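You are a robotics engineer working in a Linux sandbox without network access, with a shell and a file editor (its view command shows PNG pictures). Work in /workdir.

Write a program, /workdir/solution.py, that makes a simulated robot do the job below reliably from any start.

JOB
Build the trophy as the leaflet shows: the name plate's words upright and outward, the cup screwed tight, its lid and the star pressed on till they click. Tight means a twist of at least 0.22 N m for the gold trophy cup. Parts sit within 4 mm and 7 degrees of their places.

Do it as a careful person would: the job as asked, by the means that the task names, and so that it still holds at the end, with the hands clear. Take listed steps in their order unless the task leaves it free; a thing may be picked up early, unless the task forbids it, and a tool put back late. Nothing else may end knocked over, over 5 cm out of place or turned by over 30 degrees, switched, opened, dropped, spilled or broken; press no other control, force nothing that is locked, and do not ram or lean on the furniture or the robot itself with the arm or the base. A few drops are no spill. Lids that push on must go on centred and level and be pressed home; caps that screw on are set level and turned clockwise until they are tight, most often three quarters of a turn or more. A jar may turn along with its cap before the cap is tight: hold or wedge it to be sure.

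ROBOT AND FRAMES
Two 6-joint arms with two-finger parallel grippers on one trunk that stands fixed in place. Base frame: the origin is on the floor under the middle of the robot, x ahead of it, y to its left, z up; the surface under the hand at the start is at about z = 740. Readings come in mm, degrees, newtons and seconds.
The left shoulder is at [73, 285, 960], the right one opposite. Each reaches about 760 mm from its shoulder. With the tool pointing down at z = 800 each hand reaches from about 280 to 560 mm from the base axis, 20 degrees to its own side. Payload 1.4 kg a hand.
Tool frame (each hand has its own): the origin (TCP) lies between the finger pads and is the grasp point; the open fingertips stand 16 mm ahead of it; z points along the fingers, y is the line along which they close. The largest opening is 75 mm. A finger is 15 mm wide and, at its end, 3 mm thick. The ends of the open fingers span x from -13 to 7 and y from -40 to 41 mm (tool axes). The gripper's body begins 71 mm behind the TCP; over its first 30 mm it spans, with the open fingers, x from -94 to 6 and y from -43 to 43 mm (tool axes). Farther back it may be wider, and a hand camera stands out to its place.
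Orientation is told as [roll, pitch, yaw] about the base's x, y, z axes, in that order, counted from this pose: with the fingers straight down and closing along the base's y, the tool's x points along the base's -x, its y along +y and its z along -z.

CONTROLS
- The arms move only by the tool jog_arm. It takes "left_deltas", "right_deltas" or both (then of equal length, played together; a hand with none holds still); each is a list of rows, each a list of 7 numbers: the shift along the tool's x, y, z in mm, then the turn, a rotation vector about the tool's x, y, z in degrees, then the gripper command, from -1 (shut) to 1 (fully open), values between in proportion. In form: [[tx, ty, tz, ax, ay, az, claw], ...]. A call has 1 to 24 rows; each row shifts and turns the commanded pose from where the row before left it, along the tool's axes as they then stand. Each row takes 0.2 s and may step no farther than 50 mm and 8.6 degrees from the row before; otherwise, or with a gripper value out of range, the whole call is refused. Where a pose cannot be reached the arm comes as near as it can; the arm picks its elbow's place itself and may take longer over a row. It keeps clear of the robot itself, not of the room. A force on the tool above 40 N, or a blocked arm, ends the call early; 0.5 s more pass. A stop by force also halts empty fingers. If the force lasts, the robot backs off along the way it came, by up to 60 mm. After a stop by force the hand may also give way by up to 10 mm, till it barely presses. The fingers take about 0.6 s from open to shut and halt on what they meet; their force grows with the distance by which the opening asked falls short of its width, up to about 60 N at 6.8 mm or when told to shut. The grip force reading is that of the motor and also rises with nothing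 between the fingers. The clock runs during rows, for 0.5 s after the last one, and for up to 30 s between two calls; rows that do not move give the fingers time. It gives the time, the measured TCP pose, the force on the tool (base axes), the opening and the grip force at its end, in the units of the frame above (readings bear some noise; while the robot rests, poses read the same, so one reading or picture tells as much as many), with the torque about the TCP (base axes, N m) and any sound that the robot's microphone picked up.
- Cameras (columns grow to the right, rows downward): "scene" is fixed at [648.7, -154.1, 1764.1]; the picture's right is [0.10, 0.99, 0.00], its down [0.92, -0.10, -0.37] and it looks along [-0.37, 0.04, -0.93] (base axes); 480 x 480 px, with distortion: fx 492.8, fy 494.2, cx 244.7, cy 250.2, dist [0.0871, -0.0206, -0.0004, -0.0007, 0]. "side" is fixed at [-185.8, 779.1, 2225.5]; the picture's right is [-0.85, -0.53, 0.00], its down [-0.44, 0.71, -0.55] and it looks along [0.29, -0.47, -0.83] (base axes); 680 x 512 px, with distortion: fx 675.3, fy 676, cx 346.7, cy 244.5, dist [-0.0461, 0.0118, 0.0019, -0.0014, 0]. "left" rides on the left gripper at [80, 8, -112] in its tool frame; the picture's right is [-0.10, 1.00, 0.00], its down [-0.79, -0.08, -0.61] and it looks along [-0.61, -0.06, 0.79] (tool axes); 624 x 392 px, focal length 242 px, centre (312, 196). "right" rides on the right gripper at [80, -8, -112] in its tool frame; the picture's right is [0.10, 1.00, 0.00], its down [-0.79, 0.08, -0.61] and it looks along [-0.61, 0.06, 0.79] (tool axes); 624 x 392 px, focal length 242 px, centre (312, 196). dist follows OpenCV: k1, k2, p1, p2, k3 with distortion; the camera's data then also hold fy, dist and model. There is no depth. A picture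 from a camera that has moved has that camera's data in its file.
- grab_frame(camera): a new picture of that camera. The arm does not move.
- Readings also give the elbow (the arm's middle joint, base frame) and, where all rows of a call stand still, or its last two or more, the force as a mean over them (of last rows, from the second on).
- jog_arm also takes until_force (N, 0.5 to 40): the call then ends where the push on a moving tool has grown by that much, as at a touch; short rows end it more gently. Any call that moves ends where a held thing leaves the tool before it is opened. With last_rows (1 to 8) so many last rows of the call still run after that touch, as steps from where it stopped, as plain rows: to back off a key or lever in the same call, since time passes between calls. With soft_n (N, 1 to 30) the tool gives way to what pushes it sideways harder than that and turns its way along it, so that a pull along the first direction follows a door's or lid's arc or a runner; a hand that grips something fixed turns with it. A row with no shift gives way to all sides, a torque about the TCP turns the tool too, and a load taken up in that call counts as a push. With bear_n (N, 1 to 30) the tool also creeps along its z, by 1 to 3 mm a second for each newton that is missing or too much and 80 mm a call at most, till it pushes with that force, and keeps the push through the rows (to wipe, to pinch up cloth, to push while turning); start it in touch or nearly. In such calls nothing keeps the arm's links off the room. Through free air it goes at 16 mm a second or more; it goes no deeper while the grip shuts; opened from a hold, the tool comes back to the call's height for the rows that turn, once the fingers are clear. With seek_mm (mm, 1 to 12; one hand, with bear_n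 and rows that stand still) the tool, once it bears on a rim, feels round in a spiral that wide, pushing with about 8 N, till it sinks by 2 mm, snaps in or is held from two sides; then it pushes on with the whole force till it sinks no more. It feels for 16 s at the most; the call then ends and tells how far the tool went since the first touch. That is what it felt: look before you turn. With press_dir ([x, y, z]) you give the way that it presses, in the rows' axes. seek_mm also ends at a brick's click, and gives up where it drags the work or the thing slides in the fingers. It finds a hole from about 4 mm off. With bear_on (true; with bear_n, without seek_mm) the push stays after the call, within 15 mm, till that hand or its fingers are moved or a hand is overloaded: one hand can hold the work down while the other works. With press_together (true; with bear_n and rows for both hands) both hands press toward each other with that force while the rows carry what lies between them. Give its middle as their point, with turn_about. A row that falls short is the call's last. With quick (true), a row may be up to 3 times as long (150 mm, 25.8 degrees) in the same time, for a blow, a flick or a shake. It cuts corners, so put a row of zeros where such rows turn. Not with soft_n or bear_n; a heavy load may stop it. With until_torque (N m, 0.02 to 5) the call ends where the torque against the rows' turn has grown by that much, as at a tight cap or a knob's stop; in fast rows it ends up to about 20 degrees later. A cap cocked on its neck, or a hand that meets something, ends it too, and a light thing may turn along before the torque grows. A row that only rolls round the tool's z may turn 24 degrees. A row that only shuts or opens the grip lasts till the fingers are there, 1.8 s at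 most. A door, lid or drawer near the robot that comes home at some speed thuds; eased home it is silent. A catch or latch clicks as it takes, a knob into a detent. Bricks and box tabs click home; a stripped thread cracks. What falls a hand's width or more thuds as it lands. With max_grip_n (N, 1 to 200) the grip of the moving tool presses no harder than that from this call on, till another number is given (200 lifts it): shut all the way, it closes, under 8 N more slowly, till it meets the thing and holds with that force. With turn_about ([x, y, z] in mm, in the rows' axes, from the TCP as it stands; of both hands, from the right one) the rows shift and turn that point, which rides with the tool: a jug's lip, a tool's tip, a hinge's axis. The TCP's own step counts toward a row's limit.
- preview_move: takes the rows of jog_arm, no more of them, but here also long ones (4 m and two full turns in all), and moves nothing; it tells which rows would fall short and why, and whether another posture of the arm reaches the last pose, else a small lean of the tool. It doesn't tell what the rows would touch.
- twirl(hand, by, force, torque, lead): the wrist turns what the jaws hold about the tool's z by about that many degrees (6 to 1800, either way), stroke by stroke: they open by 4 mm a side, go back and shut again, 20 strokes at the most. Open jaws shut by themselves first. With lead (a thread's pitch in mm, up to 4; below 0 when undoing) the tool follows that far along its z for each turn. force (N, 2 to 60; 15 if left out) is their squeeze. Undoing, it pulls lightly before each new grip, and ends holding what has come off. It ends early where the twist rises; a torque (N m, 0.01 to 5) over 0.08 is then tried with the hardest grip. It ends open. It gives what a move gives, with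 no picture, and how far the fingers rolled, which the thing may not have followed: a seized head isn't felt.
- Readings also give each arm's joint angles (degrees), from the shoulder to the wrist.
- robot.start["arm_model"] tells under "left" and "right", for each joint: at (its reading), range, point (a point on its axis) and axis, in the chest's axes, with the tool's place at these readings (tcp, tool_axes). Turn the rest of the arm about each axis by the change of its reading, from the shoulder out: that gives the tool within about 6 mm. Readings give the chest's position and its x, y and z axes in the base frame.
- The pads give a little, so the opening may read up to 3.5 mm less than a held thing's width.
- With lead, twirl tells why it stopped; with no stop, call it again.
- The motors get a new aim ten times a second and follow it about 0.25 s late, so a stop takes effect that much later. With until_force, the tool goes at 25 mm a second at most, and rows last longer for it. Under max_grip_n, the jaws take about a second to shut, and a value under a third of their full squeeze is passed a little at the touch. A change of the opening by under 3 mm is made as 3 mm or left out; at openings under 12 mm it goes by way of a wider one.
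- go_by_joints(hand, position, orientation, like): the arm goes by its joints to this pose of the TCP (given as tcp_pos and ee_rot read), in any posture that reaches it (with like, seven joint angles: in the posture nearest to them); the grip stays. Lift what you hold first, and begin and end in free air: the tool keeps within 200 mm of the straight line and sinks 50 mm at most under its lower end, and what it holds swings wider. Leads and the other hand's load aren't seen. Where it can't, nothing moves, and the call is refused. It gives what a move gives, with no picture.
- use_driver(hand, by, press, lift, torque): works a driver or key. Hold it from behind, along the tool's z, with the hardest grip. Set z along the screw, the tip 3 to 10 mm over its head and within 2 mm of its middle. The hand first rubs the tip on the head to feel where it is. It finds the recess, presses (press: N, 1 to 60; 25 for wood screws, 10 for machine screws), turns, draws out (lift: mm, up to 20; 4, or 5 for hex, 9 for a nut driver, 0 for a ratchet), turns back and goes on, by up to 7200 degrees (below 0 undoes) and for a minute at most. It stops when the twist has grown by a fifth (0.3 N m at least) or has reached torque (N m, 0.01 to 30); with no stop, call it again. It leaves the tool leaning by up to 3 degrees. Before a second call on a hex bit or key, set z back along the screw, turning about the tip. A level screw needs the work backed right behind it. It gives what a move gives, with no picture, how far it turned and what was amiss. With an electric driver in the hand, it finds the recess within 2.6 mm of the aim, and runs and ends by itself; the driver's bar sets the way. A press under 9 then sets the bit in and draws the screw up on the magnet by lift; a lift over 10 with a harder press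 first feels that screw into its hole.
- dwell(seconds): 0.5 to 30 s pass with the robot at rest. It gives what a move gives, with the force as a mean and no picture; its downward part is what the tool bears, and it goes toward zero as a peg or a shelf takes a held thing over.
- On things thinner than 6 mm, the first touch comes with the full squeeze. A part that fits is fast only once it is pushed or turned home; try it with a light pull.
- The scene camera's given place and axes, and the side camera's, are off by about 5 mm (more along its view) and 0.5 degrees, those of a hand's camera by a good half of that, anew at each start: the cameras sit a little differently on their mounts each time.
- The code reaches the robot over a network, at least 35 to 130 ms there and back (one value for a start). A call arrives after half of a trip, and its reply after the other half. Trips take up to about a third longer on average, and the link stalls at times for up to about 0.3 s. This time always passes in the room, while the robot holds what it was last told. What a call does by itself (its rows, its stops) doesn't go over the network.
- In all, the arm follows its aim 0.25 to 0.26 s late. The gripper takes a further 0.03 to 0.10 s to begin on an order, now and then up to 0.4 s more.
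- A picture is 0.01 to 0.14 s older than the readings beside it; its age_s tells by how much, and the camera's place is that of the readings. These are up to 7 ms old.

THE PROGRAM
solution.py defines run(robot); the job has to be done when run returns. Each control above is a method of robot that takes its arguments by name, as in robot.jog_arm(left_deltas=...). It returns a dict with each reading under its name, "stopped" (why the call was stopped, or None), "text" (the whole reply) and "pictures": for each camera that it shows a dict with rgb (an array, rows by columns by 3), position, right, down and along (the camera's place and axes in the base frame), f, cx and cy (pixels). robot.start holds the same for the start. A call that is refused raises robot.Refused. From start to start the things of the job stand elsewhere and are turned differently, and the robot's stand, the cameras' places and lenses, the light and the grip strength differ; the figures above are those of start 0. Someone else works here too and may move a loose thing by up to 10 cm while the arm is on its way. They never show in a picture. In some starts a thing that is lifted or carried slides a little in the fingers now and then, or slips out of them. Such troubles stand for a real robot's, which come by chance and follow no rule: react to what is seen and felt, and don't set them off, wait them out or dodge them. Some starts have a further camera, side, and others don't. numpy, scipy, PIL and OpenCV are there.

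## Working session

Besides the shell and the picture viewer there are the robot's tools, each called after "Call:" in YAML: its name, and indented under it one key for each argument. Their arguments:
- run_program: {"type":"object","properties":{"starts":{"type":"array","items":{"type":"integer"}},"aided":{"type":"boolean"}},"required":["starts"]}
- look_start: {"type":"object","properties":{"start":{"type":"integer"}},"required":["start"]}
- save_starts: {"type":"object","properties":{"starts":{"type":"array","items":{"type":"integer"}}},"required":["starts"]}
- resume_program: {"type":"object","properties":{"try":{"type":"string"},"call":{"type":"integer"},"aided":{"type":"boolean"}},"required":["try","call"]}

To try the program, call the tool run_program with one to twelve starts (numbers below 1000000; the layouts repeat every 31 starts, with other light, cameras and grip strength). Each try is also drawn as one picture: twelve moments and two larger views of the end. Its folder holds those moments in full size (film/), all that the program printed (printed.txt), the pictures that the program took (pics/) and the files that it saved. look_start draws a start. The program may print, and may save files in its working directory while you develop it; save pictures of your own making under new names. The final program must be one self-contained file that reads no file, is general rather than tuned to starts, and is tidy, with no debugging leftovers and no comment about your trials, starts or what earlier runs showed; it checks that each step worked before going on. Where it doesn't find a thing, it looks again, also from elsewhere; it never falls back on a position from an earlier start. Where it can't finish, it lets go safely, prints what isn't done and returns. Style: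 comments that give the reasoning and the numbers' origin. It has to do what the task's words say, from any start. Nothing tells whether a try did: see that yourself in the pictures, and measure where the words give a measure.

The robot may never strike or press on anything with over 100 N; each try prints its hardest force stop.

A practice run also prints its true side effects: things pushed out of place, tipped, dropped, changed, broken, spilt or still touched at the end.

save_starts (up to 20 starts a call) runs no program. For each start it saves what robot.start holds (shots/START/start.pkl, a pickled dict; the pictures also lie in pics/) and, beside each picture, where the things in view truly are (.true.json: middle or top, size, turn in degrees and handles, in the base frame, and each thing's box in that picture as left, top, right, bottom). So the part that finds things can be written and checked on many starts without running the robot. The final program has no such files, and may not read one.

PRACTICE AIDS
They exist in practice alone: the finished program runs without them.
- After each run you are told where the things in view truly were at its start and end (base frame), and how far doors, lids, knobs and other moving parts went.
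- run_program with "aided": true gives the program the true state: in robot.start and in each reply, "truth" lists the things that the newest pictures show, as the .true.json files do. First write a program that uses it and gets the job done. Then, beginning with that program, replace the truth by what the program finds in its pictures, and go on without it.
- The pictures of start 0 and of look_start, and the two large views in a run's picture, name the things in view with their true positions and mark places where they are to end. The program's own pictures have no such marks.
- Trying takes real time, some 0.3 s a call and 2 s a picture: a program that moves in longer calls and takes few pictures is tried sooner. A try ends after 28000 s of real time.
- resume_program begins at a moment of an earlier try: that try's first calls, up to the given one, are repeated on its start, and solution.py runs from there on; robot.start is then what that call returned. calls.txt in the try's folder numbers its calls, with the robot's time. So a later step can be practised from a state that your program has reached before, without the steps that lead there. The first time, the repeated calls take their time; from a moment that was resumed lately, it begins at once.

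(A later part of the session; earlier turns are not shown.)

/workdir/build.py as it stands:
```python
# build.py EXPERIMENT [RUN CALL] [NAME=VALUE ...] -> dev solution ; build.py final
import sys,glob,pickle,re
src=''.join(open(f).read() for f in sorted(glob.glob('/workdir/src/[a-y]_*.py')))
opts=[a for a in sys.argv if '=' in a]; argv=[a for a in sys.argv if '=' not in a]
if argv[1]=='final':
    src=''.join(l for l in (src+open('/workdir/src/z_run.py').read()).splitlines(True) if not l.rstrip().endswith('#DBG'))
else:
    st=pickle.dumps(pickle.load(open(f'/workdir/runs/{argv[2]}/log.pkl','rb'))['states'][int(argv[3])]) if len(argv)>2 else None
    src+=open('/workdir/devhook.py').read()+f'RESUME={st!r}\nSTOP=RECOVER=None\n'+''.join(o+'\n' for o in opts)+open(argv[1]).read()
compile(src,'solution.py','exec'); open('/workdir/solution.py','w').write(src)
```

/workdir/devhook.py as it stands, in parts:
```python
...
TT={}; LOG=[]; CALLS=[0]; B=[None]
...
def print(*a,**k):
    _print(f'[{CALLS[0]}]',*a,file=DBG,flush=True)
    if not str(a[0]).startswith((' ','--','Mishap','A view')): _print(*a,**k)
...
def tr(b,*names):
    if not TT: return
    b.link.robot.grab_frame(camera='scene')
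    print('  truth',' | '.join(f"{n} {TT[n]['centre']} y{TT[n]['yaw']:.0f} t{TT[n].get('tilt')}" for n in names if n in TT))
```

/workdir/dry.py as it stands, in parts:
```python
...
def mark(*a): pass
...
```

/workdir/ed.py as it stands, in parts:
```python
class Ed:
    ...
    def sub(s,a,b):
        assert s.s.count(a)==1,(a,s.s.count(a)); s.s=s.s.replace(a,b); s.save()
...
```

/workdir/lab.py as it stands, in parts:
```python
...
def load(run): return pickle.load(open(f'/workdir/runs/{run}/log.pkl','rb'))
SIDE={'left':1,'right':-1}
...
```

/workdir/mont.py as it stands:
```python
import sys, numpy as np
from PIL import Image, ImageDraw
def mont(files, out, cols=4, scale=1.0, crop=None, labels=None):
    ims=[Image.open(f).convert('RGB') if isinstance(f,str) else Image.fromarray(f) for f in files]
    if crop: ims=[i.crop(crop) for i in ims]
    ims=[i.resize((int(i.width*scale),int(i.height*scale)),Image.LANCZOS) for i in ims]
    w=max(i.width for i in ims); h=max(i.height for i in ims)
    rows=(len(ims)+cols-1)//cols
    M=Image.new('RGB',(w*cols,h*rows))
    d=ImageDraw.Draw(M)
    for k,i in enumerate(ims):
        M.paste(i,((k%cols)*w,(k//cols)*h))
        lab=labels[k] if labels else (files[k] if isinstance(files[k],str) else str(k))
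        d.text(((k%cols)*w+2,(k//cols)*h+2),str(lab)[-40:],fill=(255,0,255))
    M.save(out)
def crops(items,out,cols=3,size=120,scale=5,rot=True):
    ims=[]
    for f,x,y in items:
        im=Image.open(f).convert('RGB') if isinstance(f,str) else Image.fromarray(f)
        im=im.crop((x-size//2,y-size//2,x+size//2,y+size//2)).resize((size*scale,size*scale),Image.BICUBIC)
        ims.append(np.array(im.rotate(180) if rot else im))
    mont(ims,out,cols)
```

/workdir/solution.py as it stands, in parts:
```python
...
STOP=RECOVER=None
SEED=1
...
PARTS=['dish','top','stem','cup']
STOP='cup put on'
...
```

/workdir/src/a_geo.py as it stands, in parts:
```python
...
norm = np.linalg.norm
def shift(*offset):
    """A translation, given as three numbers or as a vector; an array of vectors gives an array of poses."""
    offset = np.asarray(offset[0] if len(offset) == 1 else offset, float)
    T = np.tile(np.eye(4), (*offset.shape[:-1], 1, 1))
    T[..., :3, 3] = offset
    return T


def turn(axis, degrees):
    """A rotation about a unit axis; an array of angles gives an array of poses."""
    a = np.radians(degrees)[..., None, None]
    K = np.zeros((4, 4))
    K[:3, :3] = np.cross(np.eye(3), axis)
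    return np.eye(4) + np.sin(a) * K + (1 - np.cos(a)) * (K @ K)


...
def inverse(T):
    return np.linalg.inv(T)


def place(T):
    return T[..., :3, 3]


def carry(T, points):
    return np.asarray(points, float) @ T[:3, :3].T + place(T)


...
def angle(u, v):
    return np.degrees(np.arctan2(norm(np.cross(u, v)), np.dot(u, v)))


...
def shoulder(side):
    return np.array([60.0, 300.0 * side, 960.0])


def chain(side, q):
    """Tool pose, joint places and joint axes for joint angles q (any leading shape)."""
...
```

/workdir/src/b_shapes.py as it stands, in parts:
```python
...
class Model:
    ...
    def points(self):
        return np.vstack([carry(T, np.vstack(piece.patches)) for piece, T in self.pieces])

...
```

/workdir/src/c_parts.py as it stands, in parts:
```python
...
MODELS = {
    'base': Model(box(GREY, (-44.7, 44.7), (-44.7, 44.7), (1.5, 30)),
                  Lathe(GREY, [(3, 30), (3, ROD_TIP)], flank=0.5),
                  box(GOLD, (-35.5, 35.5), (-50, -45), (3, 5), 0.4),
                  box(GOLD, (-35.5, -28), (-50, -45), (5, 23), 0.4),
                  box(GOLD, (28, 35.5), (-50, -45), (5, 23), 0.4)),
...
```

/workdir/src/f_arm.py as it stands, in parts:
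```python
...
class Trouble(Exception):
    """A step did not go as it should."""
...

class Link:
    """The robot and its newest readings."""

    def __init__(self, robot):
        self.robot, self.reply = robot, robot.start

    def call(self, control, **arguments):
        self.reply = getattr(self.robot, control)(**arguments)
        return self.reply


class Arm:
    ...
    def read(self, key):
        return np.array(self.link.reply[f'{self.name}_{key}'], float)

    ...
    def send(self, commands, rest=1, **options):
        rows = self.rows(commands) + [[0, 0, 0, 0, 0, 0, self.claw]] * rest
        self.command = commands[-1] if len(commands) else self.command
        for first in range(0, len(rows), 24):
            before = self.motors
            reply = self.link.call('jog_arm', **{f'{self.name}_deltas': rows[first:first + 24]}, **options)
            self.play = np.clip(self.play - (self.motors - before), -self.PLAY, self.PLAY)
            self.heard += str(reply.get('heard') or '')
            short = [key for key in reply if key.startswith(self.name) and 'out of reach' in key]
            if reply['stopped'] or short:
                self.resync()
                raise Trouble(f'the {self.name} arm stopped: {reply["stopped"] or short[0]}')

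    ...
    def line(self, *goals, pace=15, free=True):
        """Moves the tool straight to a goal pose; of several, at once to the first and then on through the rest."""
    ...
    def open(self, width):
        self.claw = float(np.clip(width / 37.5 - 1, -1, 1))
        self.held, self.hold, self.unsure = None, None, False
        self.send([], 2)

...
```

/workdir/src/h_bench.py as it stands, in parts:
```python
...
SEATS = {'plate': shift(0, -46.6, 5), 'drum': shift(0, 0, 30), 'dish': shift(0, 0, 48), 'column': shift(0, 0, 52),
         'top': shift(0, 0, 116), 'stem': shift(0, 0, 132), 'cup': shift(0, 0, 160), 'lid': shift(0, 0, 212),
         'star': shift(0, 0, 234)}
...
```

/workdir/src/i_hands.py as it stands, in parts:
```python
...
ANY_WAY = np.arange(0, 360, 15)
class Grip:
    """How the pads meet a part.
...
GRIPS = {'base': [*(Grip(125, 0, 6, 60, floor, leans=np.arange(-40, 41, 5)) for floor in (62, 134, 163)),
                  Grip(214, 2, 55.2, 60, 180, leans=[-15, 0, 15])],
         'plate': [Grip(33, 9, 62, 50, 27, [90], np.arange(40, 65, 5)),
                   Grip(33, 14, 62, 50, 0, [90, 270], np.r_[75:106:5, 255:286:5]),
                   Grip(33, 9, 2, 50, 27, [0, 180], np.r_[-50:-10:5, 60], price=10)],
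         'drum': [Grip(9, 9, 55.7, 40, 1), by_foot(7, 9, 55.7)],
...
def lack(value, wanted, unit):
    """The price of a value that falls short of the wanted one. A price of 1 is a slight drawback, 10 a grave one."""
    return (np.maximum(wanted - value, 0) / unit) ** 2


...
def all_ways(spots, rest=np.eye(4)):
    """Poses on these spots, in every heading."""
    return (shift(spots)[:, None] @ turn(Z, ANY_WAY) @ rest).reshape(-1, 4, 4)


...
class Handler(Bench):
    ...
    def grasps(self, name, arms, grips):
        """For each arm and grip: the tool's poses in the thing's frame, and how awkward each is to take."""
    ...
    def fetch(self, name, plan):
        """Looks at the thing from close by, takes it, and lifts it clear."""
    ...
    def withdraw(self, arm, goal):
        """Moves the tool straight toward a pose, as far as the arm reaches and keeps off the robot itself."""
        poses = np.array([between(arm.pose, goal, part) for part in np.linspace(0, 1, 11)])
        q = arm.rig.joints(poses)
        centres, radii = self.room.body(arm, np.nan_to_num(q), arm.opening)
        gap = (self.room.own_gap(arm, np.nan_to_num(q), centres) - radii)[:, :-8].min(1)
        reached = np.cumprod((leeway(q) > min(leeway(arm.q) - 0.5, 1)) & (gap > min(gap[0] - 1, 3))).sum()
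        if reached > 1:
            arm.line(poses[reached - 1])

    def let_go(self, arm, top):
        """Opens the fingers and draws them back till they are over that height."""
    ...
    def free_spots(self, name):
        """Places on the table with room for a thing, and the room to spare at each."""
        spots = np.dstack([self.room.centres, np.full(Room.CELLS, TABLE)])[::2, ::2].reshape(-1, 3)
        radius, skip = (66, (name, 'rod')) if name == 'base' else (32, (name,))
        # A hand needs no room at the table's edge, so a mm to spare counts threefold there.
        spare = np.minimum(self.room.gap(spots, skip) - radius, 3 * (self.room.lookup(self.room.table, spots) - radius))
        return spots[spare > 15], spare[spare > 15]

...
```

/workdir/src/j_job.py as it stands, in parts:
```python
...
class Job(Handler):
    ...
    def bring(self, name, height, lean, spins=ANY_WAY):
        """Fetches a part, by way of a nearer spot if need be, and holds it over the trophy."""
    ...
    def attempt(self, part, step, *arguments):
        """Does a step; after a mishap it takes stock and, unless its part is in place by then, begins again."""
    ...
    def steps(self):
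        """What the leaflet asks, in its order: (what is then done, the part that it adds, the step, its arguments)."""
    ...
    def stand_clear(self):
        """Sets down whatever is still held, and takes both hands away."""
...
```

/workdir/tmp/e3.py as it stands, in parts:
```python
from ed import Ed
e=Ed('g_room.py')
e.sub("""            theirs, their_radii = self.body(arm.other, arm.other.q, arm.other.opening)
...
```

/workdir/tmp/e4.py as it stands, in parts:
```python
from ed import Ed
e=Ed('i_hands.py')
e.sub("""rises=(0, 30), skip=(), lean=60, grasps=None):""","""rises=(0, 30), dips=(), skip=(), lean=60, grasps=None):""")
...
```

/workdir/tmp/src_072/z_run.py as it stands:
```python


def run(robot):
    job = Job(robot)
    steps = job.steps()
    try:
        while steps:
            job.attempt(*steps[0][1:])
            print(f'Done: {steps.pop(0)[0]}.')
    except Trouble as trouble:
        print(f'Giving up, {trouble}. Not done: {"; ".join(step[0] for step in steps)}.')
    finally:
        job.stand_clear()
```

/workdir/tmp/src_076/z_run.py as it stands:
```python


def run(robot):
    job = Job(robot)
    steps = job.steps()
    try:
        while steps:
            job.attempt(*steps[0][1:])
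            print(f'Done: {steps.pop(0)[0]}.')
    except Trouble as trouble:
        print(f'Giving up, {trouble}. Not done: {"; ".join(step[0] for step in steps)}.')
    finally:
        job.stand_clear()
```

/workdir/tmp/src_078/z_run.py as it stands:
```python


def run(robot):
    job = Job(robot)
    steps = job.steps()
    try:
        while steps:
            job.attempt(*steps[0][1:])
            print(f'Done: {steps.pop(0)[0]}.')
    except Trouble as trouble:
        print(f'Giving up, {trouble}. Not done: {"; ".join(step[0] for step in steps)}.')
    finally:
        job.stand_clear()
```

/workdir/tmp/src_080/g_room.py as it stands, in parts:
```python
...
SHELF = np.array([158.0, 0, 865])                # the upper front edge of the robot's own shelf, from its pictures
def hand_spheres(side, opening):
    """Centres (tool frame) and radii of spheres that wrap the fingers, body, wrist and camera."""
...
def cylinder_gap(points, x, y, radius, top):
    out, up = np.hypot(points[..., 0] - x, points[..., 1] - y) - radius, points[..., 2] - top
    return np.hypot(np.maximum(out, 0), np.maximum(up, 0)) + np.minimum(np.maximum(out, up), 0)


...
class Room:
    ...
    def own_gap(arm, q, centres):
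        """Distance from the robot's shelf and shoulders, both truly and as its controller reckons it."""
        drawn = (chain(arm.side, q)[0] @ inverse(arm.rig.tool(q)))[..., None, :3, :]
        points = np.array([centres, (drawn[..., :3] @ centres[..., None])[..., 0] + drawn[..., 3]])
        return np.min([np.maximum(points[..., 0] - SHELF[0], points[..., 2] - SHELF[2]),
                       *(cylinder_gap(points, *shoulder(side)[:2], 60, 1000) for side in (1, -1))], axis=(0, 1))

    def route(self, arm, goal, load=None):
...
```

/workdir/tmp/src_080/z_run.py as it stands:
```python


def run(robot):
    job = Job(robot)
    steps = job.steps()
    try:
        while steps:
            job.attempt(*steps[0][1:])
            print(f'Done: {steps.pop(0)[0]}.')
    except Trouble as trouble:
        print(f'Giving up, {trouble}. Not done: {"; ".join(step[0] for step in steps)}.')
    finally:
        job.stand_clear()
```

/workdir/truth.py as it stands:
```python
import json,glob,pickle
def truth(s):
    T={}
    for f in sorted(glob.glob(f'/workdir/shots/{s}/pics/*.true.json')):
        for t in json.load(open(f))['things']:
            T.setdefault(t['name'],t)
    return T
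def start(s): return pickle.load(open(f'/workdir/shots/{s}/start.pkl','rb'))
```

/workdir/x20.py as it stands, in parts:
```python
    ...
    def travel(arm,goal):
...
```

```bash
cd /workdir && grep -A1 Mishap runs/082_start4108/dbg.txt | cut -c1-260; grep -h "robot's body" runs/0[678]*/dbg.txt | cut -c1-200 | sort | uniq -c; grep -n "body" runs/082_start4108/calls.txt | head -5 | cut -c1-400
```

```text
[77] Mishap: the left arm stopped: left hand out of reach, approached as far as the arm can.
[77]  insert_plate>turn_base_for_plate>move>set_down>let_go>withdraw>line>_traced>follow>send
--
[82] Mishap: the left arm stopped: left hand out of reach, approached as far as the arm can.
[82]  rec>recover>retreat>let_go>withdraw>line>_traced>follow>send
--
[87] Mishap: the left arm stopped: left hand out of reach, approached as far as the arm can.
[87]  rec>recover>retreat>let_go>withdraw>line>_traced>follow>send
--
[92] Mishap: the left arm stopped: left hand out of reach, approached as far as the arm can.
[92]  rec>recover>retreat>let_go>withdraw>line>_traced>follow>send
--
[312] Mishap: the dish cannot be held out.
[312]  thread>bring>travel>hand_over
--
[488] Mishap: the top cannot be held out.
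[488]  thread>bring>travel>hand_over
--
[565] Mishap: dropped on purpose.
[565]  thread>bring>travel
--
[656] Mishap: dropped on purpose.
[656]  place_cup>bring>travel
      1 [1002]    call 1002 ["left hand out of reach, approached as far as the arm can: row 12 (row 12: the arm would meet the robot's body; short by 5.0 mm and 4.0 degrees)"]
      1 [1022]    call 1022 ["right hand out of reach, approached as far as the arm can: row 23 (row 23: the arm would meet the robot's body; short by 8.0 mm and 2.0 degrees)"]
      1 [1046]    call 1046 ["left hand out of reach, approached as far as the arm can: row 13 (row 13: the arm would meet the robot's body; short by 5.0 mm and 5.0 degrees)"]
      1 [147]    call 147 ["left hand out of reach, approached as far as the arm can: row 2 (row 2: the arm would meet the robot's body; short by 3.0 mm and 0.0 degrees)"]
      1 [215]    call 215 ["right hand out of reach, approached as far as the arm can: row 23 (row 23: the arm would meet the robot's body; short by 15.0 mm and 3.0 degrees)"]
      1 [217]    call 217 ["right hand out of reach, approached as far as the arm can: row 6 (row 6: the arm would meet the robot's body; short by 3.0 mm and 0.0 degrees)"]
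      1 [221]    call 221 ["right hand out of reach, approached as far as the arm can: row 22 (row 22: the arm would meet the robot's body; short by 9.0 mm and 2.0 degrees)"]
      1 [264]    call 264 ["right hand out of reach, approached as far as the arm can: row 22 (row 22: the arm would meet the robot's body; short by 9.0 mm and 2.0 degrees)"]
      1 [264]    call 264 ["right hand out of reach, approached as far as the arm can: row 23 (row 23: the arm would meet the robot's body; short by 16.0 mm and 4.0 degrees)"]
      1 [307]    call 307 ["right hand out of reach, approached as far as the arm can: row 22 (row 22: the arm would meet the robot's body; short by 9.0 mm and 2.0 degrees)"]
      1 [313]    call 313 ["right hand out of reach, approached as far as the arm can: row 23 (row 23: the arm would meet the robot's body; short by 16.0 mm and 3.0 degrees)"]
      1 [346]    call 346 ["left hand out of reach, approached as far as the arm can: row 9 (row 9: the arm would meet the robot's body; short by 6.0 mm and 5.0 degrees)"]
      1 [350]    call 350 ["right hand out of reach, approached as far as the arm can: row 22 (row 22: the arm would meet the robot's body; short by 9.0 mm and 2.0 degrees)"]
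      1 [362]    call 362 ["right hand out of reach, approached as far as the arm can: row 23 (row 23: the arm would meet the robot's body; short by 15.0 mm and 3.0 degrees)"]
      1 [392]    call 392 ["left hand out of reach, approached as far as the arm can: row 9 (row 9: the arm would meet the robot's body; short by 7.0 mm and 5.0 degrees)"]
      1 [393]    call 393 ["right hand out of reach, approached as far as the arm can: row 23 (row 23: the arm would meet the robot's body; short by 10.0 mm and 2.0 degrees)"]
      1 [411]    call 411 ["right hand out of reach, approached as far as the arm can: row 23 (row 23: the arm would meet the robot's body; short by 16.0 mm and 3.0 degrees)"]
      1 [425]    call 425 ["left hand out of reach, approached as far as the arm can: row 14 (row 14: the arm would meet the robot's body; short by 4.0 mm and 4.0 degrees)"]
      1 [436]    call 436 ["right hand out of reach, approached as far as the arm can: row 22 (row 22: the arm would meet the robot's body; short by 9.0 mm and 2.0 degrees)"]
      1 [438]    call 438 ["left hand out of reach, approached as far as the arm can: row 9 (row 9: the arm would meet the robot's body; short by 5.0 mm and 5.0 degrees)"]
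      1 [456]    call 456 ["right hand out of reach, approached as far as the arm can: row 23 (row 23: the arm would meet the robot's body; short by 22.0 mm and 5.0 degrees)"]
      1 [460]    call 460 ["left hand out of reach, approached as far as the arm can: row 6 (row 6: the arm would meet the robot's body; short by 5.0 mm and 4.0 degrees)"]
      1 [460]    call 460 ["right hand out of reach, approached as far as the arm can: row 23 (row 23: the arm would meet the robot's body; short by 16.0 mm and 4.0 degrees)"]
      1 [469]    call 469 ["left hand out of reach, approached as far as the arm can: row 14 (row 14: the arm would meet the robot's body; short by 3.0 mm and 4.0 degrees)"]
      1 [473]    call 473 ["right hand out of reach, approached as far as the arm can: row 23 (row 23: the arm would meet the robot's body; short by 9.0 mm and 2.0 degrees)"]
      1 [479]    call 479 ["right hand out of reach, approached as far as the arm can: row 23 (row 23: the arm would meet the robot's body; short by 11.0 mm and 2.0 degrees)"]
      1 [484]    call 484 ["left hand out of reach, approached as far as the arm can: row 9 (row 9: the arm would meet the robot's body; short by 5.0 mm and 5.0 degrees)"]
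      1 [500]    call 500 ["right hand out of reach, approached as far as the arm can: row 23 (row 23: the arm would meet the robot's body; short by 23.0 mm and 5.0 degrees)"]
      1 [501]    call 501 ["right hand out of reach, approached as far as the arm can: row 23 (row 23: the arm would meet the robot's body; short by 11.0 mm and 2.0 degrees)"]
      1 [507]    call 507 ["left hand out of reach, approached as far as the arm can: row 7 (row 7: the arm would meet the robot's body; short by 5.0 mm and 4.0 degrees)"]
      1 [509]    call 509 ["right hand out of reach, approached as far as the arm can: row 23 (row 23: the arm would meet the robot's body; short by 16.0 mm and 4.0 degrees)"]
      1 [513]    call 513 ["left hand out of reach, approached as far as the arm can: row 14 (row 14: the arm would meet the robot's body; short by 4.0 mm and 4.0 degrees)"]
      1 [530]    call 530 ["left hand out of reach, approached as far as the arm can: row 8 (row 8: the arm would meet the robot's body; short by 5.0 mm and 4.0 degrees)"]
      1 [544]    call 544 ["right hand out of reach, approached as far as the arm can: row 23 (row 23: the arm would meet the robot's body; short by 23.0 mm and 5.0 degrees)"]
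      1 [546]    call 546 ["right hand out of reach, approached as far as the arm can: row 23 (row 23: the arm would meet the robot's body; short by 12.0 mm and 2.0 degrees)"]
      1 [554]    call 554 ["left hand out of reach, approached as far as the arm can: row 6 (row 6: the arm would meet the robot's body; short by 5.0 mm and 4.0 degrees)"]
      1 [557]    call 557 ["left hand out of reach, approached as far as the arm can: row 13 (row 13: the arm would meet the robot's body; short by 5.0 mm and 5.0 degrees)"]
      1 [576]    call 576 ["left hand out of reach, approached as far as the arm can: row 8 (row 8: the arm would meet the robot's body; short by 5.0 mm and 4.0 degrees)"]
      1 [588]    call 588 ["right hand out of reach, approached as far as the arm can: row 23 (row 23: the arm would meet the robot's body; short by 23.0 mm and 5.0 degrees)"]
      1 [591]    call 591 ["right hand out of reach, approached as far as the arm can: row 23 (row 23: the arm would meet the robot's body; short by 12.0 mm and 2.0 degrees)"]
      1 [601]    call 601 ["left hand out of reach, approached as far as the arm can: row 14 (row 14: the arm would meet the robot's body; short by 5.0 mm and 5.0 degrees)"]
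      1 [601]    call 601 ["left hand out of reach, approached as far as the arm can: row 6 (row 6: the arm would meet the robot's body; short by 3.0 mm and 3.0 degrees)"]
      1 [622]    call 622 ["left hand out of reach, approached as far as the arm can: row 9 (row 9: the arm would meet the robot's body; short by 5.0 mm and 4.0 degrees)"]
      1 [632]    call 632 ["right hand out of reach, approached as far as the arm can: row 23 (row 23: the arm would meet the robot's body; short by 24.0 mm and 5.0 degrees)"]
      1 [636]    call 636 ["right hand out of reach, approached as far as the arm can: row 23 (row 23: the arm would meet the robot's body; short by 9.0 mm and 2.0 degrees)"]
      1 [645]    call 645 ["left hand out of reach, approached as far as the arm can: row 14 (row 14: the arm would meet the robot's body; short by 4.0 mm and 4.0 degrees)"]
      1 [648]    call 648 ["left hand out of reach, approached as far as the arm can: row 6 (row 6: the arm would meet the robot's body; short by 3.0 mm and 3.0 degrees)"]
      1 [676]    call 676 ["right hand out of reach, approached as far as the arm can: row 22 (row 22: the arm would meet the robot's body; short by 3.0 mm and 1.0 degrees)"]
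      1 [681]    call 681 ["right hand out of reach, approached as far as the arm can: row 23 (row 23: the arm would meet the robot's body; short by 9.0 mm and 2.0 degrees)"]
      1 [689]    call 689 ["left hand out of reach, approached as far as the arm can: row 13 (row 13: the arm would meet the robot's body; short by 5.0 mm and 5.0 degrees)"]
      1 [695]    call 695 ["left hand out of reach, approached as far as the arm can: row 6 (row 6: the arm would meet the robot's body; short by 5.0 mm and 4.0 degrees)"]
      1 [720]    call 720 ["right hand out of reach, approached as far as the arm can: row 23 (row 23: the arm would meet the robot's body; short by 24.0 mm and 5.0 degrees)"]
      1 [742]    call 742 ["left hand out of reach, approached as far as the arm can: row 6 (row 6: the arm would meet the robot's body; short by 5.0 mm and 4.0 degrees)"]
      1 [76]    call 76 ["left hand out of reach, approached as far as the arm can: row 5 (row 5: the arm would meet the robot's body; short by 10.0 mm and 0.0 degrees)"]
      1 [772]    call 772 ["right hand out of reach, approached as far as the arm can: row 23 (row 23: the arm would meet the robot's body; short by 7.0 mm and 2.0 degrees)"]
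      1 [779]    call 779 ["left hand out of reach, approached as far as the arm can: row 12 (row 12: the arm would meet the robot's body; short by 4.0 mm and 4.0 degrees)"]
      1 [81]    call 81 ["left hand out of reach, approached as far as the arm can: row 1 (row 1: the arm would meet the robot's body; short by 17.0 mm and 0.0 degrees)"]
      1 [822]    call 822 ["right hand out of reach, approached as far as the arm can: row 23 (row 23: the arm would meet the robot's body; short by 8.0 mm and 2.0 degrees)"]
      1 [823]    call 823 ["left hand out of reach, approached as far as the arm can: row 12 (row 12: the arm would meet the robot's body; short by 5.0 mm and 5.0 degrees)"]
      1 [867]    call 867 ["left hand out of reach, approached as far as the arm can: row 12 (row 12: the arm would meet the robot's body; short by 5.0 mm and 4.0 degrees)"]
      1 [86]    call 86 ["left hand out of reach, approached as far as the arm can: row 1 (row 1: the arm would meet the robot's body; short by 17.0 mm and 0.0 degrees)"]
      1 [872]    call 872 ["right hand out of reach, approached as far as the arm can: row 23 (row 23: the arm would meet the robot's body; short by 9.0 mm and 2.0 degrees)"]
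      1 [912]    call 912 ["left hand out of reach, approached as far as the arm can: row 12 (row 12: the arm would meet the robot's body; short by 4.0 mm and 4.0 degrees)"]
      1 [91]    call 91 ["left hand out of reach, approached as far as the arm can: row 1 (row 1: the arm would meet the robot's body; short by 18.0 mm and 0.0 degrees)"]
      1 [922]    call 922 ["right hand out of reach, approached as far as the arm can: row 23 (row 23: the arm would meet the robot's body; short by 8.0 mm and 2.0 degrees)"]
      1 [958]    call 958 ["left hand out of reach, approached as far as the arm can: row 12 (row 12: the arm would meet the robot's body; short by 4.0 mm and 4.0 degrees)"]
      1 [972]    call 972 ["right hand out of reach, approached as far as the arm can: row 23 (row 23: the arm would meet the robot's body; short by 8.0 mm and 2.0 degrees)"]
```

```bash
cd /workdir && cat lab.py devhook.py x7.py | cut -c1-220; grep -l "robot's body" runs/*/dbg.txt
```

```text
import pickle,sys,glob,time,os
for f in sorted(glob.glob('/workdir/src/[a-y]_*.py')): exec(compile(open(f).read(),f,'exec'))
from mont import mont,crops
from truth import truth,start
np.set_printoptions(precision=2,suppress=True,linewidth=170)
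PAL=np.array([[0,90,0],[200,200,200],[255,200,0],[255,0,0],[0,0,255],[0,0,0]],np.uint8)
def tcp(r,h): return shift(r[h+'_tcp_pos'])@twist(Rotation.from_euler('xyz',r[h+'_ee_rot'],degrees=True).as_rotvec(degrees=True))@DOWN
def overlay(view,items,scale=3,crop=None,gamma=.8):
    im=cv2.resize((255*(view.rgb/255)**gamma).astype(np.uint8),None,fx=scale,fy=scale,interpolation=cv2.INTER_CUBIC)
    for model,T in items:
        E=view.contour(model,T,view.cover)
        if not len(E): continue
        for u,w in zip((view.pixels(carry(T,E[:,:3]))+.5)*scale-.5,E[:,6]):
            x,y=int(round(u[0])),int(round(u[1])); im[max(y-(scale>3),0):y+1,max(x-(scale>3),0):x+1]=(255,0,255) if w>.6 else (0,255,255)
    if crop is not None:
        x,y,r=crop; x=np.clip(x,0,view.size[0]); y=np.clip(y,0,view.size[1]); im=np.pad(im,((r*scale,)*2,(r*scale,)*2,(0,0)))[int(y)*scale:(int(y)+2*r)*scale,int(x)*scale:(int(x)+2*r)*scale]
    return np.ascontiguousarray(im)
def load(run): return pickle.load(open(f'/workdir/runs/{run}/log.pkl','rb'))
SIDE={'left':1,'right':-1}
TN={'trophy base':'base','parts stand':'rack','white marble drum':'drum','gold column dish':'dish','blue column':'column','silver column top':'top','gold cup stem':'stem','gold trophy cup':'cup','gold cup lid':'lid','red
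def logview(e,rig=None,hue=None):
    h=e['hand']; v=View(e['g']['pictures'][h],hue); v.reading=solve_joints(SIDE[h],tcp(e['r'],h)); v.opening=e['r'][h+'_opening']; v.pose=tcp(e['r'],h)@MOUNTS[SIDE[h]]
    if rig is not None:
        v.pose=rig.camera(v.reading); v.cover=(fingers(v.opening,1)+PALM).moved(v.pose@inverse(rig.mount)); v.paint(v.cover,v.labels,colour=UNSEEN)
    return v
def compare(poses,T):
    A=[];B=[];N=[]
    for n,t in T.items():
        if TN.get(n) in poses:
            k=TN[n]; m=MODELS['stand' if k=='rack' else k].middle; A.append(carry(poses[k],m)[:2]); B.append(t['centre'][:2]); N.append((k,t))
    A=np.array(A);B=np.array(B); a,b=A-A.mean(0),B-B.mean(0); th=np.degrees(np.arctan2((a[:,0]*b[:,1]-a[:,1]*b[:,0]).sum(),(a*b).sum())); e=a@turn(Z,th)[:2,:2].T-b
    print('  frame',A.mean(0)-B.mean(0),round(th,2),'missing',set(KIT)-set(poses),' '.join(f"{k}:{norm(x):.1f}"+(f"/{wrap(heading(poses[k][:3,0])+th-t['yaw']):.0f}" if k in SYMMETRY else '') for (k,t),x in zip(N,e)))
def offline(D,pick):
    L=[e for e in D['log'] if e['hand'] in SIDE]; sv={}; sc=View(D['start']['pictures']['scene']); marks=sc.on_level(small_blobs(sc),TABLE+12)
    for h in SIDE:
        es=pick([e for e in L if e['hand']==h]); rig=Rig(SIDE[h]); vs=[logview(e) for e in es]; hue=np.median([v.table_hue for v in vs],0); rig.hue=hue
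        rig.measure_mount(vs[:5]); sv[rig]=[logview(e,rig,hue) for e in es]; align_roughly(rig,sv[rig],marks); print(h,len(es),len(marks),place(rig.mount),rig.errors)
    t=time.time(); poses=identify([v.posed(rig.camera(v.reading)) for rig in sv for v in sv[rig]],KIT); print('identify',time.time()-t)
    T={t['name']:t for t in D['start']['truth']}
    for e in D['log']: T.update({t['name']:t for t in e['g']['truth']})
    compare(poses,T); t=time.time(); pics=calibrate(sv,poses); print('calibrate',time.time()-t,sum(len(p[2]) for p in pics)); compare(poses,T)
    for rig in sv: print(rig.errors)
    return sv,poses,pics
def getcal(s):
    cal,poses=pickle.load(open(f'/workdir/tmp/cal{s}.pkl','rb')); rigs={}
    for s,e,m,hue in cal: r=Rig(s); r.errors[:len(e)]=e; r.mount,r.hue=m,hue; rigs[s]=r
    return rigs,poses
class FakeRobot:
    class Refused(Exception): pass
    def __init__(s,start): s.start=start
def fake(s):
    """Job with true poses for layout s, both arms parked, table = generous"""
    b=Job(FakeRobot(start(s))); T={TN[k]:v for k,v in truth(s).items() if k in TN}
    for k,t in T.items():
        if k=='plate': continue
        P=shift(*t['centre'][:2],TABLE)@turn(Z,t['yaw'])
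        b.enter({k:P@STAR_LYING if k=='star' else P})
    for a in b.arms:
        H=facing(a.side, polar(a.side, 22*a.side, 270, 1070), 25); a.link.reply=dict(a.link.reply); b.link.reply[a.name+'_tcp_pos']=place(H); b.link.reply[a.name+'_ee_rot']=Rotation.from_matrix((H@inverse(DOWN))[:3,:3]).
    st=start(s); vs=[View(st['pictures']['scene'])]*2
    b.room.chart(vs)
    return b,T
def saved(run,call=None):
    D=load(run); st=D['states'][call] if call else D['end']; s=int(run.split('start')[1]); b=Job(FakeRobot(start(s%31)))
    b.built=st['built'] if isinstance(st['built'],dict) else {n:SEATS[n] for n in st['built']}; b.room.walls,b.room.boards,b.room.table=st['maps']
    for a,d in zip(b.arms,st['arms']):
        d=dict(d); a.rig.errors=d.pop('errors'); a.rig.mount=d.pop('mount'); gi=d.pop('gi',0); a.__dict__.update(d); a.grip=(GRIPS[a.held]+SPARE_GRIPS.get(a.held,[]))[gi] if a.held else None
        H=chain(a.side,a.command)[0]; b.link.reply=dict(b.link.reply); b.link.reply[a.name+'_tcp_pos']=place(H); b.link.reply[a.name+'_ee_rot']=Rotation.from_matrix((H@inverse(DOWN))[:3,:3]).as_euler('xyz',degrees=True)
    for n,p in st['poses'].items(): b.note(n,p)
    return b,D
def chartim(b,k=3):
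    r=b.room; im=np.zeros((110,180,3),np.uint8); im[...,1]=np.clip(r.table*.5+80*(r.table>0),0,255); im[...,0]=200*(r.walls<0); im[...,2]=255*(r.boards<0)
    im=cv2.resize(im,None,fx=k,fy=k,interpolation=cv2.INTER_NEAREST)
    for n,ps in r.posts.items():
        for x,y,rad,top in ps: cv2.circle(im,(int((y+905)/10*k),int((x+5)/10*k)),int(rad/10*k),(255,255,255),1)
    for s in (1,-1): cv2.circle(im,(int((300*s+905)/10*k),6*k),30*k,(128,128,128),1)
    return im[:90*k,10*k:170*k].copy()
def lview(b,e):
    """View of a log entry, posed by the run's final calibration"""
    arm=next(a for a in b.arms if a.name==e['cam']); v=View(e['g']['pictures'][e['cam']],arm.table_hue); v.reading=e['q']; v.pose=arm.rig.camera(e['q'])
    v.cover=(fingers(e['r'][arm.name+'_opening'],1)+PALM).moved(v.pose@inverse(arm.rig.mount)); v.paint(v.cover,v.labels,colour=UNSEEN); v.tool=v.pose@inverse(arm.rig.mount); v.arm=arm
    return v
def hands(D): return [e for e in D['log'] if e['cam']!='scene']


import sys, pickle, time, traceback
np.set_printoptions(precision=2,suppress=True,linewidth=170)
TN={'trophy base':'base','parts stand':'stand','white marble drum':'drum','gold column dish':'dish','blue column':'column','silver column top':'top','gold cup stem':'stem','gold trophy cup':'cup','gold cup lid':'lid','re
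TT={}; LOG=[]; CALLS=[0]; B=[None]
class Spy:
    def __init__(s,robot): s.robot=robot; s.start=robot.start; s.Refused=robot.Refused; s.note(robot.start)
    def note(s,r):
        for t in r.get('truth') or []: TT[TN.get(t['name'],t['name'])]=t
    def __getattr__(s,k):
        def f(**kw):
            CALLS[0]+=1; r=getattr(s.robot,k)(**kw); s.note(r)
            if k=='grab_frame':
                b=B[0]; arm=next((a for a in b.arms if a.name==kw['camera']),None)
                LOG.append(dict(call=CALLS[0],cam=kw['camera'],g=r,r=b.link.reply,q=arm.q if arm else None,held=arm.held if arm else None,hold=arm.hold if arm else None,poses=dict(b.poses),built=dict(b.built)))
            elif k!='preview_move':
                ex=[l for l in r['text'].split('\n') if l and 'joints allow a turn' not in l and not l.startswith(('left_','right_','chest','clock','stopped: None','stops'))]
                if ex: print('   call',CALLS[0],ex)
            return r
        return f
def compare(poses):
    A=[];Bb=[];N=[]
    for k,t in TT.items():
        if k in poses:
            m=MODELS['stand' if k=='rack' else k].middle; A.append(carry(poses[k],m)[:2]); Bb.append(t['centre'][:2]); N.append((k,t))
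    if len(A)<2: return
    A=np.array(A);Bb=np.array(Bb); a,b=A-A.mean(0),Bb-Bb.mean(0); th=np.degrees(np.arctan2((a[:,0]*b[:,1]-a[:,1]*b[:,0]).sum(),(a*b).sum())); e=a@turn(Z,th)[:2,:2].T-b
    print('  frame',A.mean(0)-Bb.mean(0),round(th,2),'scale',round(100*(norm(a)/norm(b)-1),2),'missing',set(KIT)-set(poses)-{'rack'},' '.join(f"{k}:{norm(x):.1f}"+(f"/{wrap(heading(poses[k][:3,0])+th-t['yaw']):.0f}" if k
def state(b):
    return dict(poses=dict(b.poses),built=dict(b.built),clicked=set(b.clicked),lost=b.lost_at,maps=(b.room.walls,b.room.boards,b.room.table),arms=[{k:v for k,v in a.__dict__.items() if k not in('link','rig','other','grip
def restore(b,st):
    b.built=st['built'] if isinstance(st['built'],dict) else {n:SEATS[n] for n in st['built']}; b.room.walls,b.room.boards,b.room.table=st['maps']; TT.update(st['TT']); CALLS[0]=st['call']; b.clicked=st.get('clicked',set
    for a,d in zip(b.arms,st['arms']):
        d=dict(d); a.rig.errors=d.pop('errors'); a.rig.mount=d.pop('mount'); gi=d.pop('gi',0); a.__dict__.update(d); a.grip=(GRIPS[a.held]+SPARE_GRIPS.get(a.held,[]))[gi] if a.held else None
    for n,p in st['poses'].items(): b.note(n,p)
STATES={}
MOVES=[]
_follow=Arm.follow
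def _traced(a,path,free=True,rest=1):
    q0,b0=a.q,a.bias.copy()
    try: _follow(a,path,free,rest)
    finally: MOVES.append(dict(call=CALLS[0],arm=a.name,q0=q0,path=np.array(path),free=free,bias=b0,cmd=a.command.copy(),trim=a.push.copy(),q=a.q,motors=a.motors,err=place(a.pose)-place(a.rig.tool(np.array(path[-1]))),F=
Arm.follow=_traced
_print=print; DBG=open('dbg.txt','w')
def print(*a,**k):
    _print(f'[{CALLS[0]}]',*a,file=DBG,flush=True)
    if not str(a[0]).startswith((' ','--','Mishap','A view')): _print(*a,**k)
def mark(tag): STATES[CALLS[0]]=pickle.loads(pickle.dumps(state(B[0]))); print(f'-- {tag} call {CALLS[0]} clock {B[0].link.reply["clock"]} cpu {time.process_time():.0f}')
def run(robot):
    spy=Spy(robot); b=B[0]=(Job if 'Job' in globals() else Bench)(spy)
    try:
        if RESUME: restore(b,pickle.loads(RESUME))
        experiment(b)
    except Exception: print(' '+traceback.format_exc()); print('>'.join(f.name for f in traceback.extract_tb(sys.exc_info()[2])[1:]),repr(sys.exc_info()[1]))
    finally:
        pickle.dump(dict(log=LOG,moves=MOVES,states=STATES,end=state(b)),open('log.pkl','wb'))
def tr(b,*names):
    if not TT: return
    b.link.robot.grab_frame(camera='scene')
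    print('  truth',' | '.join(f"{n} {TT[n]['centre']} y{TT[n]['yaw']:.0f} t{TT[n].get('tilt')}" for n in names if n in TT))
def experiment(b):
    done={'kit found':bool(RESUME),'cup screwed tight':'cup' in b.built and b.built['cup'][2,3]<161}
    try:
        if RESUME and RECOVER: b.recover(None,RECOVER>1)
        for what,*step in b.steps():
            if done.get(what) or step[0] in b.built: continue
            b.attempt(*step); mark(what)
            if what=='kit found': compare(b.poses)
            if what==STOP: return
        print('ALL DONE')
    finally:
        if not STOP: b.stand_clear(); tr(b,'base','plate','cup','lid','star')
runs/041_start2/dbg.txt
runs/048_start16/dbg.txt
runs/051_start13/dbg.txt
runs/065_start3/dbg.txt
runs/065_start4/dbg.txt
runs/075_start1/dbg.txt
runs/076_start16/dbg.txt
runs/076_start19/dbg.txt
runs/076_start28/dbg.txt
runs/076_start5/dbg.txt
runs/076_start6/dbg.txt
runs/080_start3114/dbg.txt
runs/081_start4113/dbg.txt
runs/081_start4119/dbg.txt
runs/082_start4108/dbg.txt
```

```bash
cd /workdir && cat > tmp/own.py <<'E'
from lab import *
import re
for f in sorted(glob.glob('runs/0[678]*/dbg.txt')):
    txt=open(f).read()
    ev=re.findall(r"call (\d+) \[\"(left|right) hand out of reach.*robot's body",txt)
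    if not ev: continue
    run=f.split('/')[1]
    try: D=load(run)
    except Exception as e: print(run,'nolog'); continue
    seen=[]
    for c,h in ev:
        c=int(c); m=[m for m in D['moves'] if m['arm']==h and c<=m['call']<=c+2]
        if not m: continue
        q=m[0]['motors']
        if any(abs(q-s).max()<3 for s in seen): continue
        seen.append(q); side=SIDE[h]
        tool,places,axes=chain(side,q); S=hand_spheres(side,75); P=carry(tool,S[:,:3]); R=S[:,3]
        P=np.vstack([P,places[4]+65*side*axes[4]]); R=np.r_[R,38]
        g={'shelf':np.maximum(P[:,0]-SHELF[0],P[:,2]-SHELF[2])-R,'own':cylinder_gap(P,*shoulder(side)[:2],60,1000)-R,'oth':cylinder_gap(P,*shoulder(-side)[:2],60,1000)-R}
        out=' '.join(f"{k} {v.min():.0f} @{(S[v.argmin(),:3] if v.argmin()<len(S) else 'motor')}" for k,v in g.items() if v.min()<60)
        print(run,c,h,'q',q.round(0),'tcp',place(tool).round(0),'cam',P[-3].round(0),'|',out)
E
PYTHONPATH=$PYTHONPATH:. python -c "exec(open('tmp/own.py').read())" 2>&1 | cut -c1-230
```

```text
065_start3 772 right q [92.  9. 92. 75. 90.  5.] tcp [ 47. -15. 986.] cam [  52. -101. 1094.] | 
065_start4 217 right q [66. 39. 91. 43. 90. 22.] tcp [211.  76. 811.] cam [152.   3. 912.] | shelf 3 @[ 10.6  58.9 -55.7]
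065_start4 460 left q [91. 11. 95. 74. 91. 42.] tcp [ 28.  11. 970.] cam [ -21.   78. 1081.] | 
075_start1 147 left q [ 62.  21. 132. -12.  76. -23.] tcp [226. -64. 806.] cam [227.  70. 838.] | shelf -2 @[-40. -36. -80.]
076_start16 456 right q [93.  9. 92. 76. 91. -1.] tcp [ 49. -19. 991.] cam [  61. -104. 1099.] | 
076_start19 221 right q [92.  9. 93. 75. 89. -3.] tcp [ 51. -19. 986.] cam [  66. -103. 1094.] | 
076_start28 215 right q [92.  9. 93. 77. 91.  2.] tcp [ 55. -28. 986.] cam [  59. -109. 1097.] | 
076_start5 779 left q [89. 11. 95. 75. 88. 25.] tcp [ 42.  20. 974.] cam [  18.   94. 1087.] | 
076_start6 473 right q [92.  9. 94. 76. 91. -4.] tcp [ 55. -25. 985.] cam [  69. -107. 1095.] | 
080_start3114 501 right q [92. 11. 90. 72. 90.  2.] tcp [ 50.   7. 987.] cam [  57.  -86. 1089.] | 
081_start4113 346 left q [91. 10. 95. 73. 90. 41.] tcp [ 25.   7. 971.] cam [ -21.   77. 1080.] | 
081_start4119 425 left q [89. 11. 94. 75. 89. 24.] tcp [ 42.  17. 973.] cam [  17.   93. 1085.] | 
082_start4108 76 left q [ 28. -28. 146.  33.  89.   0.] tcp [249. 193. 896.] cam [145. 261. 956.] | shelf 58 @[  9.5  -37.5  -34.65] own 10 @[  80.    8. -112.]
```

```bash
cd /workdir && python - <<'E'
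from ed import Ed
e=Ed('f_arm.py')
e.sub('''class Link:
    """The robot''','''class Shortfall(Trouble):
    """The controller did not let an arm go all the way. Nothing was touched."""


class Link:
    """The robot''')
e.sub('''                raise Trouble(f'the {self.name} arm stopped: {reply["stopped"] or short[0]}')''',
'''                kind = Trouble if reply['stopped'] else Shortfall
                raise kind(f'the {self.name} arm stopped: {reply["stopped"] or short[0]}')''')
e=Ed('i_hands.py')
e.sub('''        if reached > 1:
            arm.line(poses[reached - 1])
''','''        if reached > 1:
            with suppress(Shortfall):
                arm.line(poses[reached - 1])
''')
e=Ed('g_room.py')
e.sub('''        """Distance from the robot's shelf and shoulders, both truly and as its controller reckons it."""''',
'''        """Distance from the robot's shelf, trunk and shoulders, both truly and as its controller reckons it."""''')
e.sub('''        return np.min([np.maximum(points[..., 0] - SHELF[0], points[..., 2] - SHELF[2]),
                       *(cylinder_gap(points, *shoulder(side)[:2], 60, 1000) for side in (1, -1))], axis=(0, 1))''',
'''        return np.min([np.maximum(points[..., 0] - SHELF[0], points[..., 2] - SHELF[2]),
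                       cylinder_gap(points, 0, 0, 100, 1000),
                       *(cylinder_gap(points, *shoulder(side)[:2], 70, 1000) for side in (1, -1))], axis=(0, 1))''')
E
grep -n "stopped" runs/082_start4108/dbg.txt | head -3 | cut -c1-200; python - <<'E'
import pickle
E
cat x20.py; cat x18.py; cat tmp/dropsum.py; cat tmp/drysum.py
```

```text
9:[77] Mishap: the left arm stopped: left hand out of reach, approached as far as the arm can.
14:[82] Mishap: the left arm stopped: left hand out of reach, approached as far as the arm can.
19:[87] Mishap: the left arm stopped: left hand out of reach, approached as far as the arm can.
def experiment(b):
    rng=np.random.default_rng(int(abs(b.link.robot.start['left_tcp_pos'][0])*10)+SEED)
    due=[str(n) for n in rng.choice(PARTS,COUNT,replace=False)]; print('  due',due)
    def travel(arm,goal):
        name=arm.held
        if name in due and arm.other.held!=name and traceback.extract_stack()[-2].name in ('bring','insert_plate'):
            due.remove(name); m=MODELS[name]; tilt=rng.uniform(55,75); up=rng.uniform(25,45)
            if name in('dish','top'):
                try: arm=b.hand_over(name,[arm.other],about(m.middle,turn(X,180))); tilt,up=0,12; arm.unsure=False
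                except Trouble as t: print('  flip failed',t); raise
            spots,spare=b.free_spots(name); here=place(b.poses['base'])
            if rng.random()<.5:
                spots=here+circle(rng.uniform(80,100),0,24); spots=spots[(b.room.gap(spots,('base','rod'))>40)&(spots[:,0]>250)]; prices=rng.uniform(0,6,len(spots))
            else:
                spots=spots[spots[:,0]>320]; prices=norm(spots-[430,here[1]*.5,740],axis=1)/20+rng.uniform(0,4,len(spots))
            R=turn(Y,tilt); R=shift(-carry(R,m.middle)*[1,1,0]+(up-carry(R,m.points)[:,2].min())*Z)@R
            plan=None
            for higher in (0,25,50,90):
                plan=len(spots) and b.plan(name,all_ways(spots,shift(higher*Z)@R),np.repeat(prices,len(ANY_WAY)),lean=100)
                if plan: break
            if plan: Job.travel(b,arm,plan.target@inverse(arm.hold))
            print('  DROP',name,'at',place(arm.pose),'base',here,bool(plan))
            arm.claw=min((arm.opening+16)/37.5-1,1); arm.send([],5)
            raise Trouble('dropped on purpose')
        Job.travel(b,arm,goal)
    b.travel=travel
    recover=b.recover
    def rec(part,again):
        if any(n in TT and (TT[n]['centre'][2]<700 or TT[n]['centre'][0]>850) for n in SEATS): raise KeyError('gone')
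        recover(part,again)
        for n in SEATS:
            if n in b.poses and n in TT and (n==part or TT[n]['tilt']>20 and n!='star'): print('  noted',n,carry(b.poses[n],MODELS[n].middle),round(angle(b.poses[n][:3,2],Z)),'truly',TT[n]['centre'],TT[n]['tilt'])
    b.recover=rec
    try:
        for what,*step in b.steps():
            b.attempt(*step); mark(what)
            if what==STOP: break
        print('ALL DONE')
    finally:
        b.stand_clear(); tr(b,'base','plate','cup','lid','star')
def experiment(b):
    rng=np.random.default_rng(int(abs(b.link.robot.start['left_tcp_pos'][0])*10)+SEED)
    due={str(n):int(rng.integers(*ROWS)) for n in rng.choice(PARTS,COUNT,replace=False)}; print('  due',due)
    call=b.link.call
    def tricky(control,**kw):
        if control=='jog_arm':
            key=next(k for k in kw if k.endswith('deltas')); arm=next(a for a in b.arms if key.startswith(a.name)); rows=kw[key]
            if arm.held in due and arm.other.held!=arm.held and rows[0][6]==-1:
                due[arm.held]-=len(rows)
                if due[arm.held]<0:
                    k=min(max(len(rows)+due.pop(arm.held),0),20); c=arm.claw=min((arm.opening+14)/37.5-1,1)
                    kw[key]=rows[:k]+[r[:6]+[c] for r in rows[k:k+2]]+[[0]*6+[c]]*2
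                    r=call(control,**kw); print('  DROP',arm.held,'at',place(arm.pose),'base',place(b.poses.get('base',np.eye(4))))
                    r['stopped']='dropped on purpose'; return r
        return call(control,**kw)
    b.link.call=tricky
    done={'kit found':bool(RESUME),'cup screwed tight':'cup' in b.built and b.built['cup'][2,3]<161}
    try:
        for what,*step in b.steps():
            if done.get(what) or step[0] in b.built: continue
            b.attempt(*step); mark(what)
        print('ALL DONE')
    finally:
        b.stand_clear(); tr(b,'base','plate','cup','lid','star')
import sys,re,glob
for f in sorted(glob.glob(f'runs/{sys.argv[1]}_*/dbg.txt')):
    print('==',f[5:-8])
    for l in open(f):
        if 'noted' in l: print('  ',re.sub(r'\s+',' ',l.strip())[:110])
        elif 'Mishap' in l and 'on purpose' not in l: print('  ',l.strip()[:110])
        elif 'way up' in l and float(l.split()[-1])>float(l.split()[-2])-.1: print('  ',l.strip())
        elif 'move base' in l and int(l[1:l.index(']')])>160: print('  ',l.strip()[:70])
import sys,re,collections
L=[l for f in sys.argv[1:] for l in open(f) if re.match(r'\d+ ',l)]
print(len(L),'ok',sum(' ok ' in l for l in L),'with mishaps',sum(not l.rstrip().endswith('[]') for l in L))
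for key,lim,sg in (('own',3,1),('gap',2,1),('worst',6,-1)):
    R=[(sg*float(m.group(1)),l.split()[0],m.group(2)) for l in L if (m:=re.search(key+r' \((-?[\d.]+), ([^)]*)\)',l)) and sg*float(m.group(1))<sg*lim]
    print(key,len(R),sorted(R)[:14])
print('moves',sorted(collections.Counter(int(re.search(r'moves (\d+)',l).group(1)) for l in L).items()),'views',sorted(collections.Counter(int(re.search(r'views (\d+)',l).group(1)) for l in L).items()))
for l in L:
    if not l.rstrip().endswith('[]') or ' ok ' not in l: print(l.split()[0],re.sub(r'\d+s moves.*views \d','',l.split(' ',1)[1].strip())[:200])
```

```bash
cd /workdir && export OMP_NUM_THREADS=1 OPENBLAS_NUM_THREADS=1; (timeout 560 python dry.py 0 62 > tmp/dryA.txt 2>&1 &) ; timeout 560 python dry.py 62 124 > tmp/dryB.txt 2>&1; sleep 5; python tmp/drysum.py tmp/dryA.txt tmp/dryB.txt | cut -c1-200 | tail -20
```

```text
123 ok 123 with mishaps 1
own 1 [(0.0, '31', "'drum', 'lead<sinks'")]
gap 4 [(-16.0, '108', "'drum', 'travel<fetch'"), (-16.0, '15', "'name', 'travel<fetch'"), (-16.0, '46', "'name', 'travel<fetch'"), (-16.0, '77', "'drum', 'travel<fetch'")]
worst 0 []
moves [(1, 10), (2, 16), (3, 35), (4, 27), (5, 21), (6, 7), (7, 2), (8, 4), (9, 1)] views [(4, 123)]
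88 ok  ['there is no way to bring the plate to its holder.']
```

```bash
cd /workdir && cat > x21.py <<'E'
def experiment(b):
    rng=np.random.default_rng(int(abs(b.link.robot.start['left_tcp_pos'][0])*10)+SEED)
    due=list(PARTS); bring=b.bring
    def flipping(name,*a):
        if name in due:
            due.remove(name); m=MODELS[name]
            g=Grip(*{'dish':(4,10,53.6,40,-1.5),'top':(10,9,47.7,40,1),'drum':(9,9,55.7,40,1),'lid':(26,8,15.8,40,19),'cup':(54,2,55.2,40,20),'stem':(26,4,24,60,6)}[name],leans=[50,55,60,300,305,310])
            spots,spare=b.free_spots(name); spots,spare=spots[spots[:,0]>300],spare[spots[:,0]>300]
            prices=norm(spots-[420,0,740],axis=1)/40+rng.uniform(0,3,len(spots))+lack(spare,70,20)
            plan=None
            for tilt,up in ((140,14),(130,14),(120,14),(130,30),(120,40)):
                R=turn(Y,tilt); R=shift(-carry(R,m.middle)*[1,1,0]+(up-carry(R,m.points)[:,2].min())*Z)@R
                plan=b.plan(name,all_ways(spots,R),np.repeat(prices,len(ANY_WAY)),lean=90,grasps=b.grasps(name,b.arms,[g]))
                if plan: break
            if plan:
                arm=plan.arm; b.fetch(name,plan); b.travel(arm,plan.target@inverse(arm.hold))
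                print('  DROP',name,'at',place(arm.pose),tilt,up)
                arm.claw=min((arm.opening+16)/37.5-1,1); arm.send([],5); arm.grip=GRIPS[name][0]
                raise Trouble('dropped on purpose')
            print('  noted: no flip',name)
        return bring(name,*a)
    b.bring=flipping
    recover=b.recover
    def rec(part,again):
        if any(n in TT and (TT[n]['centre'][2]<700 or TT[n]['centre'][0]>850) for n in SEATS): raise KeyError('gone')
        recover(part,again)
        for n in SEATS:
            if n in b.poses and n in TT and (n==part or TT[n]['tilt']>20 and n!='star'): print('  noted',n,carry(b.poses[n],MODELS[n].middle),round(angle(b.poses[n][:3,2],Z)),'truly',TT[n]['centre'],TT[n]['tilt'])
    b.recover=rec
    try:
        for what,*step in b.steps():
            b.attempt(*step); mark(what)
            if what==STOP: break
        print('ALL DONE')
    finally:
        b.stand_clear(); tr(b,'base','plate','cup','lid','star')
E
python build.py x21.py SEED=1 "PARTS=['dish','top','lid']"
```

```text
(no output)
```

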